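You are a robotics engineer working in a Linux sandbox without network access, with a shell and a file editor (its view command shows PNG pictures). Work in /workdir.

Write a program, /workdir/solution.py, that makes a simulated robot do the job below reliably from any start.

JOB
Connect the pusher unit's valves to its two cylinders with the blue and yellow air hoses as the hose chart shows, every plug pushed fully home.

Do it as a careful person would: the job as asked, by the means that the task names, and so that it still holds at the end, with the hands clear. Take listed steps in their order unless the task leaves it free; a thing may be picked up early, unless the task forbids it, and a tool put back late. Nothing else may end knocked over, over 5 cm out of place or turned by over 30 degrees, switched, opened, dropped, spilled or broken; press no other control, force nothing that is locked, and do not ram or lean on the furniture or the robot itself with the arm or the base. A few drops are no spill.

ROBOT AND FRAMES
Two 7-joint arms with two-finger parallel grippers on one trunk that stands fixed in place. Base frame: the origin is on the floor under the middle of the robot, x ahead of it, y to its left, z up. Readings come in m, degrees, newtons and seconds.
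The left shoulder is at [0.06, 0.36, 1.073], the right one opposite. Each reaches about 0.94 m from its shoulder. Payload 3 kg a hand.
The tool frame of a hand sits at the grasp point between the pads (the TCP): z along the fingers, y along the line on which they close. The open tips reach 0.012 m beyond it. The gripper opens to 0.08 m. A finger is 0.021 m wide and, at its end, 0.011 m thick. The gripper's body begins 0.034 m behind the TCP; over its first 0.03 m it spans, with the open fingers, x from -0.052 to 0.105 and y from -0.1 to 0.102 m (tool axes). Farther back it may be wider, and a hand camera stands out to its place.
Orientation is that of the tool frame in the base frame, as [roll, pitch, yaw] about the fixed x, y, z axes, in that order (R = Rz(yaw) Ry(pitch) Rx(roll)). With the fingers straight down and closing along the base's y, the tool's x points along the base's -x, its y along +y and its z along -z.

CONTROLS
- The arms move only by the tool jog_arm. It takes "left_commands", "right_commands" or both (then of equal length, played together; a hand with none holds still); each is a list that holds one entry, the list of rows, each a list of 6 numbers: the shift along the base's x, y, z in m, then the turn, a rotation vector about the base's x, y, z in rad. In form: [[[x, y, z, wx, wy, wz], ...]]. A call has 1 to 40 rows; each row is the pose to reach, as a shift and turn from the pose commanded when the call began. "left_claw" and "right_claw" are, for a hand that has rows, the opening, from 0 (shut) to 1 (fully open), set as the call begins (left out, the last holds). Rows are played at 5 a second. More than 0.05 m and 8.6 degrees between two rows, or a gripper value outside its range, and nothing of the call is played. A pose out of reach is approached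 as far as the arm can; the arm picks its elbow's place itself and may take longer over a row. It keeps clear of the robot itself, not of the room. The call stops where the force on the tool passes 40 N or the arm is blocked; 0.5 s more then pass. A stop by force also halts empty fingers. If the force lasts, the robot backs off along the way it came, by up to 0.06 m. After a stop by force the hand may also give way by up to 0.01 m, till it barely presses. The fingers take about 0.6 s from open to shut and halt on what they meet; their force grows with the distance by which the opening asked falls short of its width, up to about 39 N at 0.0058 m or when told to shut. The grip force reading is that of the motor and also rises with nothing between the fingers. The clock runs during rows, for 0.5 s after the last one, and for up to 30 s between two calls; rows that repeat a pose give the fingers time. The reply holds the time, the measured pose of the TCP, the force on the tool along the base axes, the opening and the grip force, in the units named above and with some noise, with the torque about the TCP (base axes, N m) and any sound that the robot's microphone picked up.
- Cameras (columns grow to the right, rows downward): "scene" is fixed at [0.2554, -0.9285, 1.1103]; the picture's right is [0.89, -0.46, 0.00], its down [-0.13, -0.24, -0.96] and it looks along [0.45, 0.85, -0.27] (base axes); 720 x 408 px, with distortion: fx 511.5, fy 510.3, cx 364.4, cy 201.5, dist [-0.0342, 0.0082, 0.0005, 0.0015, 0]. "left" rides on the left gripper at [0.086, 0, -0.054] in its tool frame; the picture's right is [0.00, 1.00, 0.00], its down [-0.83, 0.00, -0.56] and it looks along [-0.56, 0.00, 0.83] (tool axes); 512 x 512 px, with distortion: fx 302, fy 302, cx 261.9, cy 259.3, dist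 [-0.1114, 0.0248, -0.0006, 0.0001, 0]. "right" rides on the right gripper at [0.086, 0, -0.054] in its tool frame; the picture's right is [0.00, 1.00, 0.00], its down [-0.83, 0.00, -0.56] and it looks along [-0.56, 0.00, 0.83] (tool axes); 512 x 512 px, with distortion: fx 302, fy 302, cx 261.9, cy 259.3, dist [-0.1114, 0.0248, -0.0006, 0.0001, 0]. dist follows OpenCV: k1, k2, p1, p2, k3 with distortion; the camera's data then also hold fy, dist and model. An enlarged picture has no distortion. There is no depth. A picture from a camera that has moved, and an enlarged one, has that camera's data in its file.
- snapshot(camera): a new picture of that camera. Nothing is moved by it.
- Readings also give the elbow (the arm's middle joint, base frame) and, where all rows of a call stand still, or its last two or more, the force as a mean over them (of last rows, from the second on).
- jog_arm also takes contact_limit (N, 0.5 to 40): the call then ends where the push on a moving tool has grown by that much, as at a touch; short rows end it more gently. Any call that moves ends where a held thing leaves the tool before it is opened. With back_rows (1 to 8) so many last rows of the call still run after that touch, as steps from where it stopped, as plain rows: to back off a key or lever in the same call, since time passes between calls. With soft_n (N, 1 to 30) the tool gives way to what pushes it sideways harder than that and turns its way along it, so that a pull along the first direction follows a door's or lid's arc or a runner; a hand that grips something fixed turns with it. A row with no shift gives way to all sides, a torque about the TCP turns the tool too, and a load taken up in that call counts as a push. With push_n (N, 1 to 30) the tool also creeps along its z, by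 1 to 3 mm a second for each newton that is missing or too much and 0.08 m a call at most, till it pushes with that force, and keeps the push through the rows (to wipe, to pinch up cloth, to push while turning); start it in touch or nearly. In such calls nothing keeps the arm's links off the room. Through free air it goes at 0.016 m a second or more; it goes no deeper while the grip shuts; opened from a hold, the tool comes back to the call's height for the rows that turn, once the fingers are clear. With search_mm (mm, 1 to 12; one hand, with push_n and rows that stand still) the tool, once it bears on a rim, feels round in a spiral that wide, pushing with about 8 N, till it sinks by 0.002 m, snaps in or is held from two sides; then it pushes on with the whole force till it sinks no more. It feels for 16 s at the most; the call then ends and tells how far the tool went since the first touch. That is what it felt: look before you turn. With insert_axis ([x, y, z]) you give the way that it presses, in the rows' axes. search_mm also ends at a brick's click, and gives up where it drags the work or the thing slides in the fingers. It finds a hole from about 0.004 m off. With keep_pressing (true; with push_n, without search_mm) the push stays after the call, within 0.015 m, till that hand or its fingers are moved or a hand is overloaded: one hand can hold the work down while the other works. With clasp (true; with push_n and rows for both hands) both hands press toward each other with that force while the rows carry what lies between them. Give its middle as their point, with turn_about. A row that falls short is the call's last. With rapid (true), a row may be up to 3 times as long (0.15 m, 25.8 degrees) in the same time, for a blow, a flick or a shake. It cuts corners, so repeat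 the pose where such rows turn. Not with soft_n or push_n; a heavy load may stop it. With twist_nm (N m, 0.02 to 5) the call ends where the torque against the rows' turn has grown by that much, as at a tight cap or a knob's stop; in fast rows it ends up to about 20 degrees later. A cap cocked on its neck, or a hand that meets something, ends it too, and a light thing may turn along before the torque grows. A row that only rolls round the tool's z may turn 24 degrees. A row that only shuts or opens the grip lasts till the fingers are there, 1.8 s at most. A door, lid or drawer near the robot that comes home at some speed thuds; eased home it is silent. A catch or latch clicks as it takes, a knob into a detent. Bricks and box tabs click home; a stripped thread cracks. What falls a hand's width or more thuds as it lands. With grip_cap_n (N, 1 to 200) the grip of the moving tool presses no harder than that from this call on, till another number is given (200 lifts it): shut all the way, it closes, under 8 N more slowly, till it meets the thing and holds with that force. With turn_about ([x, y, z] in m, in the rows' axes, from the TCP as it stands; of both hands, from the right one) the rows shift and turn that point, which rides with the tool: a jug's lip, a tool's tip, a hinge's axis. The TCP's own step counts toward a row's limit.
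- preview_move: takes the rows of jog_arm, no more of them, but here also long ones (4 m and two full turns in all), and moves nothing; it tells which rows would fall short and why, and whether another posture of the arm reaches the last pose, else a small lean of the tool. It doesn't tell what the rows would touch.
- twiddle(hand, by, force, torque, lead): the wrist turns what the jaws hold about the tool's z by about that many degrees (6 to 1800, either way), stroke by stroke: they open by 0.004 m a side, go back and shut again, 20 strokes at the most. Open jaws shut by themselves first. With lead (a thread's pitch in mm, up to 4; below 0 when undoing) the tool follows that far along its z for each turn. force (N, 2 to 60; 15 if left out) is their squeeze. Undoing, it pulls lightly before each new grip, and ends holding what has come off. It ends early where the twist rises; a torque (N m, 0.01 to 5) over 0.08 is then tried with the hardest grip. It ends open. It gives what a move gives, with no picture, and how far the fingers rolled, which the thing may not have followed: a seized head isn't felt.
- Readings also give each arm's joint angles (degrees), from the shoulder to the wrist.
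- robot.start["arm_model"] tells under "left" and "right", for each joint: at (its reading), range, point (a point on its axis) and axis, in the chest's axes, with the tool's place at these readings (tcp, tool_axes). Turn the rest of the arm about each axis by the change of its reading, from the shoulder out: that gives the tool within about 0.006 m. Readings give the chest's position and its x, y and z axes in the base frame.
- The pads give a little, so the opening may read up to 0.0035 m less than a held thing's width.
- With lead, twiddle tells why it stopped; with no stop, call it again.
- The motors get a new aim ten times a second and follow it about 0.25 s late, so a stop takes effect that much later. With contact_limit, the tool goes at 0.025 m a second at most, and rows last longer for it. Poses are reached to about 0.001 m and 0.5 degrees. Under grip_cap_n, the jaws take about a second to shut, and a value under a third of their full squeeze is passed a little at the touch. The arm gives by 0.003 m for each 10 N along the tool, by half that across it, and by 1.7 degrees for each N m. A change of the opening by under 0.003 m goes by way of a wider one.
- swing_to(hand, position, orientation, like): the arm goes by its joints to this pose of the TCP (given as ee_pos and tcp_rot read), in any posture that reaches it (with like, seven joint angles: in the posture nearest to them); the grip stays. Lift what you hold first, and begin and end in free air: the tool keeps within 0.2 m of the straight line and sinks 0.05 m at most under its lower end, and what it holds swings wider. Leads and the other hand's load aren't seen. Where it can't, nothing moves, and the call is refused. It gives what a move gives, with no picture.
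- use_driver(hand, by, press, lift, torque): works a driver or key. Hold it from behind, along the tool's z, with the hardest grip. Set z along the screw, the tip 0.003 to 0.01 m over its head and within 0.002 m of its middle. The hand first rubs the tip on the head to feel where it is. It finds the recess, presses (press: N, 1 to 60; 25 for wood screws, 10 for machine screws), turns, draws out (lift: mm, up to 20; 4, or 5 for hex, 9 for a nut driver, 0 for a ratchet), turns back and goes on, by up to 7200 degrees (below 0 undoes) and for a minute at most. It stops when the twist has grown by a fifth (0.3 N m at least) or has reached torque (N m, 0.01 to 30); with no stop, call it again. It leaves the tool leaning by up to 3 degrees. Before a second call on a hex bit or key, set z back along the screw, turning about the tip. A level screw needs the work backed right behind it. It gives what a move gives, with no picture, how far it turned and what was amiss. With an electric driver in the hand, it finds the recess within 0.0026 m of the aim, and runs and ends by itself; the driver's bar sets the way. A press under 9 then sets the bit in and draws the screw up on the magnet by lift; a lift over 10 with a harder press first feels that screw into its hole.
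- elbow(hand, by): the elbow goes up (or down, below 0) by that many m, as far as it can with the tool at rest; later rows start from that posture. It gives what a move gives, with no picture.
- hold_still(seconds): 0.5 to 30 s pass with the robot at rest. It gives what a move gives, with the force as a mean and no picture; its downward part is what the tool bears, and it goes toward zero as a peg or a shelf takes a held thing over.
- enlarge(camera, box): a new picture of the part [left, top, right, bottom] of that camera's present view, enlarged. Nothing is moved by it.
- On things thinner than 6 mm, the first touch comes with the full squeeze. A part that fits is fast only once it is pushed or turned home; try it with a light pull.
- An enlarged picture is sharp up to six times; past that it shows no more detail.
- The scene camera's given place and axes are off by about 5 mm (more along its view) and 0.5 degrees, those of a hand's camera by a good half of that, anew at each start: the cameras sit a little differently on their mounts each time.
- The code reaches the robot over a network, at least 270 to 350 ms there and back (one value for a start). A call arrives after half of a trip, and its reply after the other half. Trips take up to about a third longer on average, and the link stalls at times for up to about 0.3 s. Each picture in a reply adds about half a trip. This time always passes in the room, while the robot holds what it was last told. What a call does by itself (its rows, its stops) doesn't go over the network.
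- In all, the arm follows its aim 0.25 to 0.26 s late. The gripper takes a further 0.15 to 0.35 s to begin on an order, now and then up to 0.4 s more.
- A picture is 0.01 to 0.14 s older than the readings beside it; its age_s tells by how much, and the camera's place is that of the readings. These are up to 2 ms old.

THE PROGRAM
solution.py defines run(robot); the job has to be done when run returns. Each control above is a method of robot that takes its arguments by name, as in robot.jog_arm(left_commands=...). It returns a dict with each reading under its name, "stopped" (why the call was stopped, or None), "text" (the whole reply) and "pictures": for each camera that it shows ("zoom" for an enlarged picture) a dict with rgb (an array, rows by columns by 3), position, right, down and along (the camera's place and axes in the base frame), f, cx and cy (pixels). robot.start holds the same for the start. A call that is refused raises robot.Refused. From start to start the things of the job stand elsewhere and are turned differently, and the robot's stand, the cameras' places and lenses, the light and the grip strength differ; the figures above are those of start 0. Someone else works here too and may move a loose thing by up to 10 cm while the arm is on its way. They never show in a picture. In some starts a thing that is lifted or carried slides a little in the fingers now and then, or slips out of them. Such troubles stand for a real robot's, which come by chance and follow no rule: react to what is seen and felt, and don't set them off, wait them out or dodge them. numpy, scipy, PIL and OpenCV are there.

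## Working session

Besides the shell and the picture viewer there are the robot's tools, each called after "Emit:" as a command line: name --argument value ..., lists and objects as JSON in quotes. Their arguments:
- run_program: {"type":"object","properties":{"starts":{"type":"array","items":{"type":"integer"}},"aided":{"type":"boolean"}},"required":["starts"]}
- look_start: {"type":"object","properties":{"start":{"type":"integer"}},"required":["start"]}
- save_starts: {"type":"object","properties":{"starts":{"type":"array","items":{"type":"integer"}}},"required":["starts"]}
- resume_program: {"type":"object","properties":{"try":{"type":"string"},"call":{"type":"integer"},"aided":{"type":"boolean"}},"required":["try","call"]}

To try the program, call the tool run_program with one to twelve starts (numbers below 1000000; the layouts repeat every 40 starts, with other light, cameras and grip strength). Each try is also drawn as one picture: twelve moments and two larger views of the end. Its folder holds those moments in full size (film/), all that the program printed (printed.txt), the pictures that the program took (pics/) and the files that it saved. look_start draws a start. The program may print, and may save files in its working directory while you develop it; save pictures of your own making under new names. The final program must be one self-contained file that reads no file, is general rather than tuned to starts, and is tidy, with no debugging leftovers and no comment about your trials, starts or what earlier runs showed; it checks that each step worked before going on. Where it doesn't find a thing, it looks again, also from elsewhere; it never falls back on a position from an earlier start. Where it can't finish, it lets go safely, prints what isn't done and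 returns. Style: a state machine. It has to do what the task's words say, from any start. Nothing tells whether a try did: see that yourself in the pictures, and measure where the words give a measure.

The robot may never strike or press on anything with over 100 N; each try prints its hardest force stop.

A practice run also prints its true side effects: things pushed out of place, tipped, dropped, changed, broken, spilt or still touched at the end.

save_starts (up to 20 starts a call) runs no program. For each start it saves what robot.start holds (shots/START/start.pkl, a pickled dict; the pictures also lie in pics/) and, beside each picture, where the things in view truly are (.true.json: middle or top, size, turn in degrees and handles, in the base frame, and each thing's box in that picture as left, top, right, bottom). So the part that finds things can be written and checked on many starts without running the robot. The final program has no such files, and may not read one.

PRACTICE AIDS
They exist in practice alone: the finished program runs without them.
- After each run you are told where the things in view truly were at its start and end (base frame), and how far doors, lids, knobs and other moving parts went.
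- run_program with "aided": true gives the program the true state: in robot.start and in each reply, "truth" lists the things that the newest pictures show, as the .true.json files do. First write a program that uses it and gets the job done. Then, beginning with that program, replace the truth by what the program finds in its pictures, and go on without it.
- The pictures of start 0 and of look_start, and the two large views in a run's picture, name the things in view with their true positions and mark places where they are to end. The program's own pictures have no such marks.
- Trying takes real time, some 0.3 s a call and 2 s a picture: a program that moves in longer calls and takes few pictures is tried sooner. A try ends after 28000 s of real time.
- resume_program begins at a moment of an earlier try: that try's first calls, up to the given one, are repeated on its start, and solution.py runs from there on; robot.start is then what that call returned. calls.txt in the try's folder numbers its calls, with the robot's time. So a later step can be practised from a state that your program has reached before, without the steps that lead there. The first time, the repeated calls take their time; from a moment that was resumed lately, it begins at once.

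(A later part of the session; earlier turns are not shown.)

```bash
cd /workdir && cat src/d_job.py
```

```text
# ---------------------------------------------------------------- the job

PARKED = (0.35, 0.5, 1.12, 0, 0)                # the left hand, in the base frame
SEARCH_POSES = [(0.62, -0.15, 1.0, 0, 5), (0.55, -0.15, 1.08, 0, 5), (0.58, -0.32, 1.05, 0, 5),
                (0.58, 0.02, 1.05, 0, 5), (0.48, -0.15, 1.08, 0, 15)]
CALIBRATION_POSES = [(-0.08, 0.10, 0.10, 0, 28), (-0.09, 0.06, 0.11, -45, 12), (-0.09, -0.06, 0.11, 45, 12),
                     (-0.08, -0.10, 0.10, 0, 28), (-0.07, 0, 0.14, 0, -12)]
SURVEY_POSES = np.array([(-0.17, -0.22, 0.235, 0, 0), (-0.10, -0.08, 0.21, 0, -15),
                         (-0.10, 0.08, 0.21, 0, -15), (-0.17, 0.22, 0.235, 0, 0)])
TRAVEL_HEIGHT = 0.11
MOST_STEPS = 60
MOST_ATTEMPTS = 4               # at one port before the plug is let go


def port_grip(port):
    """The hand's pose for gripping a plug that sticks in this port."""
    return np.array([-0.024, PORTS[port][0], touch_height(TILT) - TABLE - BARREL_R, 0, TILT])


class Job:
    """The state machine: each state is a method that returns the next one, or None at the end."""

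    def __init__(self, robot):
        self.robot = robot
        self.arm = Arm(robot, "right")
        self.rng = np.random.default_rng(0)
        self.search_poses = list(SEARCH_POSES)
        self.table_error = None     # how much higher the table was felt than it is taken to be
        self.latched = set()        # ports whose plug has gone home and withstood a pull
        self.silent = set()         # those of them at which no snap was heard
        self.setbacks = []          # steps that went wrong
        self.steps = self.tidied = self.relooks = self.attempts = 0
        self.hoses, self.bench, self.step = [], None, None
        self.held = None            # the gripped plug, in the tool frame

    def run(self):
        state = self.prepare
        while state:
            state = state()

    # ---- looking

    def prepare(self):
        Arm(self.robot, "left").move(PARKED)
        return self.find_unit

    def find_unit(self):
        arm = self.arm
        arm.work = IDENTITY
        if not self.search_poses:
            return self.finish
        arm.move(self.search_poses.pop(0), **arm.claw(0.08))
        unit = find_port_row(arm.look())
        if unit is None or np.linalg.norm(unit.p - arm.frame.p) > 0.45:
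            return self.find_unit
        arm.work = unit
        return self.calibrate

    def calibrate(self):
        """Measures the unit's place and the camera's mounting from several close views of the port rings."""
        arm, sightings = self.arm, []
        for pose in CALIBRATION_POSES:
            arm.move(pose, rest=2)
            view = arm.look()
            sightings += [(view, name, ring_middle(view, IDENTITY, name)) for name in PORTS]
        sightings = [sighting for sighting in sightings if sighting[2] is not None]
        if len(sightings) < 14:
            return self.find_unit
        unit, error, miss = calibrate(sightings, IDENTITY)
        if miss > 0.6:
            return self.find_unit
        arm.work, arm.camera_error = arm.work @ unit, error
        return self.survey

    def survey(self):
        """Looks over the whole table, from other places each time it has to look again."""
        arm, views = self.arm, []
        scatter = self.rng.uniform(-1, 1, SURVEY_POSES.shape) * [0.03, 0.04, 0.02, 15, 0]
        for pose in (SURVEY_POSES + scatter * (self.relooks > 0))[::1 if arm.pose[1] < 0 else -1]:
            arm.move(pose, **arm.claw(0.08))
            views.append(arm.look())
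        self.bench = Bench(views, arm.work.inner(SHOULDER_PLACE), filled_ports(views))
        self.hoses = find_hoses(views, self.bench)
        whole = len(self.hoses) == len(CHART) and self.latched <= self.bench.filled
        traced = all(all(hose.plugs) and not (hose.doubtful and all(hose.ports)) for hose in self.hoses)
        if self.relooks < (3 if not whole else 1 if not traced else 0):
            self.relooks += 1
            return self.survey
        if "pop" in arm.heard and self.latched <= self.bench.filled:
            self.latched.clear()        # some plug has come unlatched without leaving its port
        self.latched &= self.bench.filled
        self.relooks, arm.heard = 0, ""
        return self.plan

    def plan(self):
        self.steps += 1
        self.attempts = 0
        if all(set(hose.ports) <= self.latched for hose in self.hoses) or self.steps > MOST_STEPS:
            return self.finish
        for hose in self.hoses:
            for port, node in zip(hose.ports, GRIP_NODES):
                if port and port not in self.latched:
                    self.step = Step("reseat", hose, node, port_grip(port), port=port)
                    return self.approach
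        self.step = Planner(self.bench, self.hoses, self.setbacks, self.rng).choose(self.tidied)
        if self.step is None:
            self.relooks = 1
            return self.survey
        self.tidied = 0 if self.step.kind == "connect" else self.tidied + 1
        return self.approach

    # ---- taking hold

    def approach(self):
        """Hovers over the grip, checks that the hose still lies there and comes down close to it."""
        arm, step = self.arm, self.step
        hover = at_height(step.grip, step.grip[2] + 0.05)
        if not (arm.move(at_height(hover, TRAVEL_HEIGHT), **arm.claw(0.0 if step.kind == "rake" else GAP), rest=0)
                and arm.move(hover, rest=2, step=0.02)):
            return self.set_back
        if step.kind == "connect":
            seen = step.hose.plugs[GRIP_NODES.index(step.node)]
            view = arm.look_at(seen.along(-0.012), 0.035)
            lying = Plug(seen.colour, np.r_[seen.front[:2], TABLE + BARREL_R], seen.heading)
            plug = fit_plug([view], lying, (0.003, 0.002, 0, 5, 0), band=0.002)
            if plug.quality < 0.45 or np.linalg.norm(plug.front - lying.front) > 0.009:
                return self.set_back
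            step.grip = table_poses(plug.along(-GRIP_BACK), step.grip[3] + wrap(plug.heading - step.grip[3]), TILT)
            if self.bench.hand_margin(step.grip) < -0.004:
                return self.set_back
        elif not still_there(arm.look(), step.hose, step.node):
            return self.set_back
        if not arm.settle(at_height(step.grip, step.grip[2] + 0.017), contact_limit=6):
            return self.set_back
        if step.grip[2] > touch_height(step.grip[4]) + 0.002:
            return self.grip if arm.settle(step.grip, contact_limit=5) else self.set_back
        return self.feel_table if self.table_error is None else self.descend

    def feel_table(self):
        """Lowers the fingers till they touch the table, which has to be about where it is expected."""
        arm, grip = self.arm, self.step.grip
        heights = grip[2] + np.linspace(0.005, -0.005, 16)
        arm.move(*(at_height(grip, z) for z in heights), step=0.003, contact_limit=4)
        error = arm.pose[2] - grip[2]
        if abs(error) > 0.0022:
            return self.set_back
        self.table_error = error
        return self.descend

    def descend(self):
        """Brings the fingers down round the hose, to just above the table."""
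        arm, step = self.arm, self.step
        step.grip[2] += self.table_error + (0.0016 if step.kind == "rake" else 0.0008)
        heights = [z for z in step.grip[2] + np.linspace(0.004, 0.001, 4) if z < arm.pose[2]]
        arm.move(*(at_height(step.grip, z) for z in heights), step.grip, step=0.002, contact_limit=4)
        if arm.pose[2] > step.grip[2] + 0.0018:
            return self.set_back
        return self.rake if step.kind == "rake" else self.grip

    def grip(self):
        arm, step = self.arm, self.step
        on_plug = step.node in GRIP_NODES
        arm.set_opening(0.0 if on_plug else 0.001)
        if not (0.002 if step.kind == "shift" else 0.0108) < arm.width < (0.0145 if on_plug else 0.0065):
            return self.set_back
        if step.kind == "shift":
            return self.shift
        height = 0.0 if step.kind == "reseat" else TABLE + BARREL_R
        front = np.r_[arm.pose[:2], height] + GRIP_BACK * direction(arm.pose[3])
        self.held = Plug(step.hose.colour, front, arm.pose[3]).moved(arm.frame.inverse())
        return self.push if step.kind == "reseat" else self.carry

    def lead(self, goal, lowest):
        """Carries what is held over to the goal, as low as the things on the way allow."""
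        start = self.arm.pose
        for z in np.arange(lowest, 0.075, 0.005):
            way = np.linspace(at_height(start, z), at_height(goal, z), 30)
            if self.bench.hand_margin(way).min() > 0:
                break
        return self.arm.move(way[0], way[-1], step=0.015, rest=0, contact_limit=10)

    # ---- tidying

    def rake(self):
        goal = at_height(self.step.goal, self.step.goal[2] + self.table_error + 0.0016)
        swept = self.arm.move(goal, step=0.01, contact_limit=8)
        return self.release if swept else self.set_back

    def shift(self):
        if not self.lead(self.step.goal, TABLE + 0.035):
            self.setbacks.append(self.step)
        return self.set_down

    def set_down(self):
        """Lowers what is held till it meets the table or whatever lies there."""
        pose = self.arm.pose
        if self.arm.width > 0.002:
            low = touch_height(pose[4]) + (self.table_error or 0) + 0.002
            self.arm.move(at_height(pose, low + 0.003), at_height(pose, low + 0.0015), at_height(pose, low),
                          step=0.004, contact_limit=4)
        return self.release

    # ---- connecting

    def pose_for(self, front):
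        """The hand pose that holds the plug level, facing the unit, with its front at this place."""
        plug = self.held.moved(hand_frame((0, 0, 0, 0, TILT)))
        tilt = np.clip(TILT - plug.pitch, TILT - 5, TILT + 9)
        plug = self.held.moved(hand_frame((0, 0, 0, 0, tilt)))
        return np.r_[front - plug.along(STEM) + [STEM, 0, 0], 0, tilt]

    def carry(self):
        lined_up = self.pose_for(port_place(self.step.port) - [STANDOFF, 0, 0])
        return self.inspect if self.lead(lined_up, 0.035) else self.take_back

    def inspect(self):
        """Looks how the plug sits between the fingers now."""
        arm = self.arm
        if not arm.move(self.pose_for(port_place(self.step.port) + [-0.028, 0, 0.012]), step=0.01, contact_limit=8):
            return self.take_back
        expected = self.held.moved(arm.frame)
        view = arm.look_at(expected.along(-0.014), 0.02, hide_hand=False)
        plug = fit_held_plug(view, expected)
        self.held = plug.moved(arm.frame.inverse())
        standard = self.held.moved(hand_frame((0, 0, 0, 0, TILT)))
        if plug.quality < 0.35 or not -12 < standard.pitch < 6 or standard.front[0] < 0.0145 or arm.width < 0.0108:
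            return self.take_back
        return self.line_up

    def line_up(self):
        self.attempts += 1
        before_port = self.pose_for(port_place(self.step.port) - [STEM + 0.009, 0, 0])
        return self.push if self.arm.settle(before_port, contact_limit=5) else self.withdraw

    def push(self):
        """Pushes the plug in till it snaps; failing that, feels for the way in and pushes harder."""
        arm = self.arm
        arm.heard = ""
        arm.move(self.pose_for(port_place(self.step.port) + [0.009, 0, 0]), step=0.0012, contact_limit=17)
        if "snap" not in arm.heard:
            arm.play([arm.pose] * 2, push_n=24, search_mm=4, insert_axis=arm.work.R[:, 0].tolist())
        return self.test_hold

    def test_hold(self):
        """A plug that is home has snapped in and withstands a light pull."""
        arm, port = self.arm, self.step.port
        home = arm.pose
        arm.move(home - [0.014, 0, 0, 0, 0], step=0.0008, contact_limit=5)
        sounds, arm.heard = arm.heard, ""
        if arm.width < 0.0108:
            return self.set_back
        if not arm.reply["stopped"] or home[0] - arm.pose[0] > 0.003:
            return self.withdraw
        if "snap" in sounds and "pop" not in sounds.rpartition("snap")[2]:
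            self.silent.discard(port)
        elif self.attempts < MOST_ATTEMPTS:
            return self.regrip
        else:
            self.silent.add(port)
        self.latched.add(port)
        return self.release

    def regrip(self):
        """Takes a new hold of a plug that sticks short of home, so that the fingers don't cant it."""
        arm, step = self.arm, self.step
        self.attempts += 1
        step.kind, step.grip = "reseat", port_grip(step.port)
        arm.set_opening(GAP)
        return self.grip if arm.settle(step.grip, contact_limit=5) else self.set_back

    def withdraw(self):
        """Draws a plug that has not gone home back from its port."""
        arm, step = self.arm, self.step
        if not arm.move(np.r_[-0.028 - GRIP_BACK, arm.pose[1:]], step=0.002, contact_limit=8):
            return self.set_back
        if step.kind == "reseat":
            step.kind, step.grip = "connect", table_poses(np.array([-0.1, arm.pose[1]]), 0.0, TILT)
        return self.inspect if self.attempts < MOST_ATTEMPTS else self.take_back

    def take_back(self):
        """Lays the plug down where it was picked up."""
        self.setbacks.append(self.step)
        if self.arm.width > 0.002:
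            self.lead(self.step.grip, 0.035)
        return self.set_down

    # ---- letting go

    def set_back(self):
        self.setbacks.append(self.step)
        return self.release

    def release(self):
        arm = self.arm
        if self.step.kind != "rake" and arm.width < GAP - 0.003:
            arm.set_opening(GAP)
        pose = arm.pose
        if self.step.kind == "rake":
            pose[:2] += 0.008 * direction(pose[3])[:2]
        arm.move(pose, at_height(pose, max(pose[2], TRAVEL_HEIGHT)), step=0.015, rest=0)
        return self.survey

    def finish(self):
        hoses = {frozenset(hose.ports): hose for hose in self.hoses if set(hose.ports) <= self.latched}
        for valve, cylinder in CHART:
            hose = hoses.get(frozenset((valve, cylinder)))
            if hose is None:
                print(f"Not done: the hose from {valve} to {cylinder}.")
            elif hose.doubtful or self.silent & {valve, cylinder}:
                print(f"Plugged in, but not confirmed: the hose from {valve} to {cylinder}.")
            else:
                print(f"Done: {valve} to {cylinder}.")


def run(robot):
    Job(robot).run()
```

```bash
cd /workdir && cat src/b3_bench.py src/c_arm.py dev/hook.py dev/logv.py dev/lg.py
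```

```text
# ---------------------------------------------------------------- the bench and the hand

# The unit as boxes: x range, y range and top.
UNIT_PARTS = [((0.002, 0.14), (-0.292, 0.292), -0.027), ((0.0, 0.11), (-0.262, 0.262), 0.012),
              ((0.005, 0.11), (-0.268, 0.268), 0.026), ((0.017, 0.11), (-0.268, 0.268), 0.04),
              ((0.016, 0.09), (-0.072, 0.072), 0.050), ((0.13, 0.4), (-0.3, 0.3), 0.3)]
STRANGE_TOP = 0.05              # the height assumed for anything else that stands on the table

# Points on the underside of the hand's body, camera and fingers, in the tool frame.
HAND = np.r_[box_corners((-0.05, -0.035, -0.015, 0.01, 0.035), np.linspace(-0.103, 0.103, 9), [-0.034]),
             box_corners((0.07, 0.105), (-0.016, 0.016), [-0.048]),
             box_corners((-0.008, 0.0105), (-0.022, 0, 0.022), [0.01, -0.008]),
             box_corners((-0.0105, 0.0105), (-0.036, 0.036), [-0.025])]
TILT = 20.0                     # the hand's tilt at a port: its body then passes over the valve caps
RAKE_TILT = 27.0                # its tilt for reaching behind a hose that lies close to the unit
GRIP_BACK = 0.018               # how far behind its front a barrel is held
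GAP = 0.022                     # the opening with which the fingers go round a plug or a tube
STANDOFF = 0.055                # how far before its port a carried plug is lined up


def touch_height(tilt):
    """The height of the TCP at which the fingertips touch the table."""
    return TABLE + 0.012 * np.cos(np.radians(tilt)) + 0.0105 * np.abs(np.sin(np.radians(tilt)))


def at_height(poses, z):
    poses = np.array(poses, float)
    poses[..., 2] = z
    return poses


def signed_distance(inside):
    """Distance in cells from the marked region, below zero within it."""
    inside = inside.astype(np.uint8)
    return np.clip(cv2.distanceTransform(1 - inside, cv2.DIST_L2, 5) - cv2.distanceTransform(inside, cv2.DIST_L2, 5),
                   -200, 200)


class Bench:
    """Where the table is free, which ports are filled, what stands in the hand's way and how far the arm reaches."""
    ORIGIN = np.array([-0.45, -0.66, TABLE])
    CELL = 0.003
    SHAPE = (220, 440, 36)

    def __init__(self, views, shoulder, filled):
        self.shoulder, self.filled = shoulder, filled
        cells = np.stack(np.meshgrid(*map(np.arange, self.SHAPE[:2]), [0], indexing="ij"), -1)[:, :, 0]
        points = self.ORIGIN + self.CELL * cells
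        x, y = points[..., 0], points[..., 1]
        before_unit = np.abs(y) < 0.3
        green = np.max([sample(view.greenness(), view.project(points)) for view in views], 0)
        green = (green > 0.58 * np.median(green[before_unit & (x > -0.2) & (x < 0)])).astype(np.uint8)
        green = cv2.morphologyEx(green, cv2.MORPH_OPEN, np.ones((3, 3)))
        green = cv2.morphologyEx(green, cv2.MORPH_CLOSE, np.ones((11, 11))) > 0
        self.edge = edge = np.median(x[green.argmax(0), 0][before_unit[0]])
        table = np.where(before_unit, (x >= edge) & (x < 0), green & (x >= edge))
        height = np.where(table | before_unit | (x < edge + 0.02), TABLE - 1, STRANGE_TOP)
        plugs = [((-BARREL, 0), PORTS[name][0] + np.array([-BARREL_R, BARREL_R]), BARREL_R) for name in filled]
        for (x0, x1), (y0, y1), top in UNIT_PARTS + plugs:
            inside = (x >= x0 - 0.0005) & (x <= x1) & (y >= y0 - 0.0015) & (y <= y1 + 0.0015)
            height[inside] = np.maximum(height[inside], top)
        levels = TABLE + self.CELL * np.arange(self.SHAPE[2])
        self.free = self.CELL * np.dstack([signed_distance(height > z - 0.003) for z in levels])
        self.table = self.CELL * signed_distance(~table | (np.abs(y) > 0.43))

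    def cells(self, points):
        cells = np.round((points - self.ORIGIN[:points.shape[-1]]) / self.CELL).astype(int)
        return tuple(np.moveaxis(np.clip(cells, 0, np.array(self.SHAPE[:points.shape[-1]]) - 1), -1, 0))

    def table_margin(self, points):
        return self.table[self.cells(points[..., :2])]

    def hand_margin(self, poses):
        """For hand poses (x, y, z, yaw, tilt): the room to the nearest fixed thing or to the end of the reach."""
        axes = hand_axes(poses[..., 3], poses[..., 4])
        room = self.free[self.cells(poses[..., None, :3] + HAND @ np.swapaxes(axes, -1, -2))].min(-1) - 0.004
        fingers = axes[..., 2]
        arm = poses[..., :3] - 0.207 * fingers - self.shoulder
        axial = (arm * fingers).sum(-1)
        radial = np.linalg.norm(arm - axial[..., None] * fingers, axis=-1)
        reach = 0.705 - np.hypot(axial, radial - 0.088)
        bearing = np.degrees(np.arctan2(poses[..., 1] - self.shoulder[1], poses[..., 0] - self.shoulder[0]))
        twist = np.minimum(poses[..., 3] - bearing + 130, 170 - np.abs(poses[..., 3]))
        return np.minimum.reduce([room, reach, twist / 1500])


# ---------------------------------------------------------------- the arm

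MOST_ROWS = 34                  # of one call, leaving a few for a hand that has to straighten up first


def hand_frame(pose):
    return Frame(np.asarray(pose[:3], float), hand_axes(pose[3], pose[4]))


class Arm:
    """Moves one arm to hand poses (x, y, z, yaw, tilt) in the work frame, and takes its camera's pictures."""

    def __init__(self, robot, side):
        self.robot, self.side = robot, side
        self.reply = robot.start
        self.work = IDENTITY
        self.mount = tool_frame(robot.start, side).inverse() @ camera_frame(robot.start["pictures"][side])
        self.camera_error = IDENTITY
        self.gains = None
        self.heard = ""

    @property
    def frame(self):
        return self.work.inverse() @ tool_frame(self.reply, self.side)

    @property
    def pose(self):
        frame = self.frame
        yaw = np.degrees(np.arctan2(-frame.R[0, 1], frame.R[1, 1]))
        fingers = frame.R[:, 2]
        return np.r_[frame.p, yaw, np.degrees(np.arctan2(fingers @ direction(yaw), -fingers[2]))]

    @property
    def width(self):
        return self.reply[self.side + "_width"]

    def play(self, rows, **options):
        """One call through these poses; False if it was stopped or refused."""
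        here = tool_frame(self.reply, self.side)
        frames = [self.work @ hand_frame(row) for row in rows]
        offsets = np.array([np.r_[frame.p - here.p, Rotation.from_matrix(frame.R @ here.R.T).as_rotvec()]
                            for frame in frames])
        parts = int(max(np.linalg.norm(offsets[0, :3]) / 0.045, np.degrees(np.linalg.norm(offsets[0, 3:])) / 8)) + 1
        offsets = np.r_[np.linspace(0, offsets[0], parts + 1)[1:-1], offsets]
        try:
            self.reply = self.robot.jog_arm(**{self.side + "_commands": [offsets.tolist()]}, **options)
        except self.robot.Refused:
            return False
        self.listen(self.reply)
        return not self.reply["stopped"]

    def move(self, *poses, step=0.04, rest=1, **options):
        """Goes through the poses; False if it was stopped or fell short."""
        rows = [self.pose]
        for pose in np.array(poses, float):
            change = pose - rows[-1]
            count = max(np.linalg.norm(change[:3]) / step, np.linalg.norm(change[3:]) / 7.5, 1)
            rows += list(np.linspace(rows[-1], pose, int(np.ceil(count)) + 1)[1:])
        goal = rows[-1]
        rows = rows[1:] + [goal] * rest
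        while rows:
            turned = np.abs(np.array(rows[:MOST_ROWS])[:, 3] - rows[0][3]) > 140
            count = turned.argmax() if turned.any() else MOST_ROWS
            if not self.play(rows[:count], **options):
                return False
            rows = rows[count:]
        miss = np.abs(self.pose - goal)
        return miss[:3].max() < 0.008 and miss[3:].max() < 4

    def settle(self, pose, **options):
        """Goes to the pose and takes out what is left of the error."""
        for _ in range(3):
            if not self.move(pose, step=0.01, rest=2, **options):
                return False
            if np.abs(self.pose - pose)[:3].max() < 0.0005:
                break
        return True

    def listen(self, reply):
        self.heard += str(reply.get("heard", ""))
        return reply

    def set_opening(self, opening):
        self.play([self.pose] * 4, **self.claw(opening))

    def claw(self, opening):
        return {self.side + "_claw": opening / 0.08}

    def view(self, picture, hide_hand=True):
        given = self.work.inverse() @ camera_frame(picture)
        view = View(picture, given @ self.camera_error, given @ self.mount.inverse())
        if hide_hand:
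            view.hide_hand(self.width)
        if self.gains is None:
            self.gains = colour_gains(view)
        view.classify(self.gains)
        return view

    def look(self):
        return self.view(self.listen(self.robot.snapshot(camera=self.side))["pictures"][self.side])

    def look_at(self, point, radius, hide_hand=True):
        """An enlarged picture of what lies within this radius of the point."""
        lens = self.robot.start["pictures"][self.side]
        whole = View(lens, self.frame @ self.mount @ self.camera_error, self.frame)
        half = radius / whole.pixel_size(point)
        middle = np.clip(whole.project(point), half, np.array(whole.rgb.shape[1::-1]) - half - 1)
        box = [int(round(edge)) for edge in np.r_[middle - half, middle + half]]
        return self.view(self.listen(self.robot.enlarge(camera=self.side, box=box))["pictures"]["zoom"], hide_hand)


import pickle as _pk, time as _tm
_np=lambda a,d=4: np.round(np.asarray(a,float),d).tolist()
_LOG=[]; _SHORT=[]; _N=[0]
def _say(*a):
    with open('log.txt','a') as f: print(*a,file=f)
_play=Arm.play
def _play2(self,rows,**o):
    r=_play(self,rows,**o); rp=self.reply; _N[0]+=1
    _say('   play',_N[0],len(rows),'->',_np(rows[-1][:3]),_np(rows[-1][3:],1),'at',_np(self.pose[:3]),_np(self.pose[3:],1),'w',self.width,'F',rp[self.side+'_wrist_force'],o,'t',rp['clock'],(rp['stopped'] or '')[:100],rp.get('heard',''))
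    return r
Arm.play=_play2
_view=Arm.view; _VIEWS=[]
def _view2(self,picture,hide_hand=True):
    v=_view(self,picture,hide_hand); _N[0]+=1; _VIEWS.append(dict(K=v.K,dist=v.dist,cam=(v.camera.p,v.camera.R),tool=(v.tool.p,v.tool.R),width=self.width,hide=hide_hand,gains=self.gains)); _say('   view',len(_VIEWS)-1,'call',_N[0]); return v
Arm.view=_view2
_fit=fit_plug
def fit_plug(views,plug,*a,**k):
    r=_fit(views,plug,*a,**k)
    if len(views)==1:
        _say('   fit: d',_np(1000*plug.frame.inner(r.front),1),'tip',_np(1000*(plug.frame.inner(r.along(STEM))-[STEM,0,0]),1),'dh %.1f dp %.1f q %.2f'%(wrap(r.heading-plug.heading),r.pitch-plug.pitch,r.quality))
        _LOG.append(('fit',len(_VIEWS)-1,vars(plug).copy(),vars(r).copy()))
    return r
_fith=fit_held_plug
def fit_held_plug(view,plug):
    r=_fith(view,plug)
    _say('   held: d',_np(1000*plug.frame.inner(r.front),1),'tip',_np(1000*(plug.frame.inner(r.along(STEM))-[STEM,0,0]),1),'dp %.1f q %.2f'%(r.pitch-plug.pitch,r.quality))
    _LOG.append(('fit',len(_VIEWS)-1,vars(plug).copy(),vars(r).copy()))
    return r
MOST_STEPS=45
def _hd(h): return dict(plugs=[p and vars(p).copy() for p in h.plugs],path=h.path,cost=h.cost,doubtful=h.doubtful,burdens=[(a,c) for a,_,c in h.burdens])
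def _run(self):
    state=self.prepare; t0=_tm.time()
    try:
        while state:
            name=state.__name__; _say(name,'(call %d)'%_N[0]); c=_tm.process_time(); nxt=state()
            if name=='calibrate': _say('   unit',_np(self.arm.work.p),_np(self.arm.camera_error.p))
            if name=='survey':
                _say('   hoses',[(h.colour,h.ports,int(h.cost),h.doubtful,all(h.plugs)) for h in self.hoses],'cpu %.1f'%(_tm.process_time()-c))
                _LOG.append(('survey',len(_VIEWS),[_hd(h) for h in self.hoses],set(self.latched)))
                if nxt==self.survey: _SHORT.append('?')
            if name=='plan' and nxt==self.approach:
                s=self.step; _say('   step',s.kind,s.hose.colour,s.hose.ports,s.node,_np(s.grip,3),s.goal is not None and _np(s.goal,3),s.port,'%.2f'%s.worth,'cpu %.1f'%(_tm.process_time()-c))
                _LOG.append(('step',s.kind,[i for i,h in enumerate(self.hoses) if h is s.hose][0],s.node,s.grip.copy(),s.goal,s.port,s.worth))
                _SHORT.append(' '+(s.kind if s.kind!='connect' else s.port.replace('pusher ','').replace(' ','')))
            if nxt and nxt.__name__ in('set_back','take_back','withdraw','regrip') : _SHORT.append('[%s>%s]'%(name,nxt.__name__[:4]))
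            state=nxt
    finally:
        _pk.dump((_LOG,_VIEWS),open('log.pkl','wb'))
        print(''.join(_SHORT),'| real %.0f'%(_tm.time()-t0))
Job.run=_run

INJECT=False
if INJECT:
    _insp=Job.inspect; _K=[0]
    def _inspect(self):
        nxt=_insp(self)
        if nxt==self.line_up and self.attempts==0:
            k=_K[0]; _K[0]+=1
            dy,dz,dp=[(3,0,0),(0,0,0),(-1.7,0,0),(0,2.8,0),(0,0,6),(0,-1.7,0),(0,0,-6),(-2.5,-2.5,0)][k%8]
            self.held=Plug(self.held.colour,self.held.front,self.held.heading,self.held.pitch).moved(self.arm.frame)
            p=self.held; tip=p.along(STEM)+[0,dy/1000,dz/1000]; p.pitch+=dp; p.front=tip-STEM*direction(p.heading,p.pitch)
            self.held=p.moved(self.arm.frame.inverse()); _say('   inject',dy,dz,dp)
        return nxt
    _inspect.__name__='inspect'; Job.inspect=_inspect
# usage: logv.py RUN [first last] : one tile for each planned step
import sys,glob,pickle,json; sys.path.insert(0,'/workdir/dev')
import lib as L, numpy as np, cv2
from io_ import *
def load(run):
    LOG,VS=pickle.load(open(run+'/log.pkl','rb'))
    fs=[f for f in glob.glob(run+'/pics/*.png') if not os.path.basename(f).startswith('000')]
    fs.sort(key=lambda f:int(os.path.basename(f).split('_')[0]))
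    def view(i):
        d=VS[i]; p=dict(rgb=cv2.imread(fs[i])[...,::-1].copy(),f=d['K'][0,0],fy=d['K'][1,1],cx=d['K'][0,2],cy=d['K'][1,2],dist=d['dist'])
        v=L.View(p,L.Frame(*d['cam']),L.Frame(*d['tool']))
        if d['hide']: v.hide_hand(d['width'])
        v.classify(d['gains']); return v
    return LOG,view,fs
def hoses(ds): return [L.Hose(tuple(p and L.Plug(**p) for p in d['plugs']),d['path'],d['cost'],d['doubtful']) for d in ds]
if __name__=='__main__':
    run=sys.argv[1]; a,b=(int(sys.argv[2]),int(sys.argv[3])) if len(sys.argv)>3 else (0,99)
    LOG,view,fs=load(run); ims=[]; n=0; last=None; res=0.0018
    def tile(e,st):
        V=[view(i) for i in range(e[1]-4,e[1])]; V.sort(key=lambda v:v.camera.p[1]); H=hoses(e[2])
        im,px=draw(L,V,H,x=(0.03,-0.30),y=(0.42,-0.42),res=res)
        t=f'{n} '+' '.join('%.0f%s'%(h.cost,'?' if h.doubtful else '') for h in H)
        if st:
            g=st[4]; e2=st[5] if st[5] is not None else L.port_place(st[6]); cv2.arrowedLine(im,px(g),px(e2),(0,255,0),2,tipLength=0.08)
            t+=f' | {st[1]} {g[3]:.0f}>{(st[5][3] if st[5] is not None else 0):.0f} w{st[7]:.1f}'
        cv2.putText(im,t,(3,im.shape[0]-5),0,0.42,(0,0,255),1,cv2.LINE_AA); return im
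    for e in LOG:
        if e[0]=='survey': last=e
        if e[0]=='step':
            if a<=n<=b: ims.append(tile(last,e))
            n+=1
    if n<=b: ims.append(tile(last,None))
    montage(ims,4,'/workdir/dev/m.png')
import sys,re,glob,ast,numpy as np
def parse(run):
    st=None; out=[]
    for l in open(run+'/log.txt'):
        if not l.startswith(' '): st=l.split()[0]; continue
        m=re.match(r"\s+play (\d+) (\d+) -> (\[.*?\]) (\[.*?\]) at (\[.*?\]) (\[.*?\]) w (\S+) F (\[.*?\]) (\{.*?\}) t (\S+) ?(.*)",l)
        if m: out.append(dict(st=st,call=int(m[1]),rows=int(m[2]),goal=eval(m[3])+eval(m[4]),at=eval(m[5])+eval(m[6]),w=float(m[7]),F=eval(m[8]),opt=m[9],rest=m[11]))
        else: out.append(dict(st=st,text=l.strip()))
    return out
```

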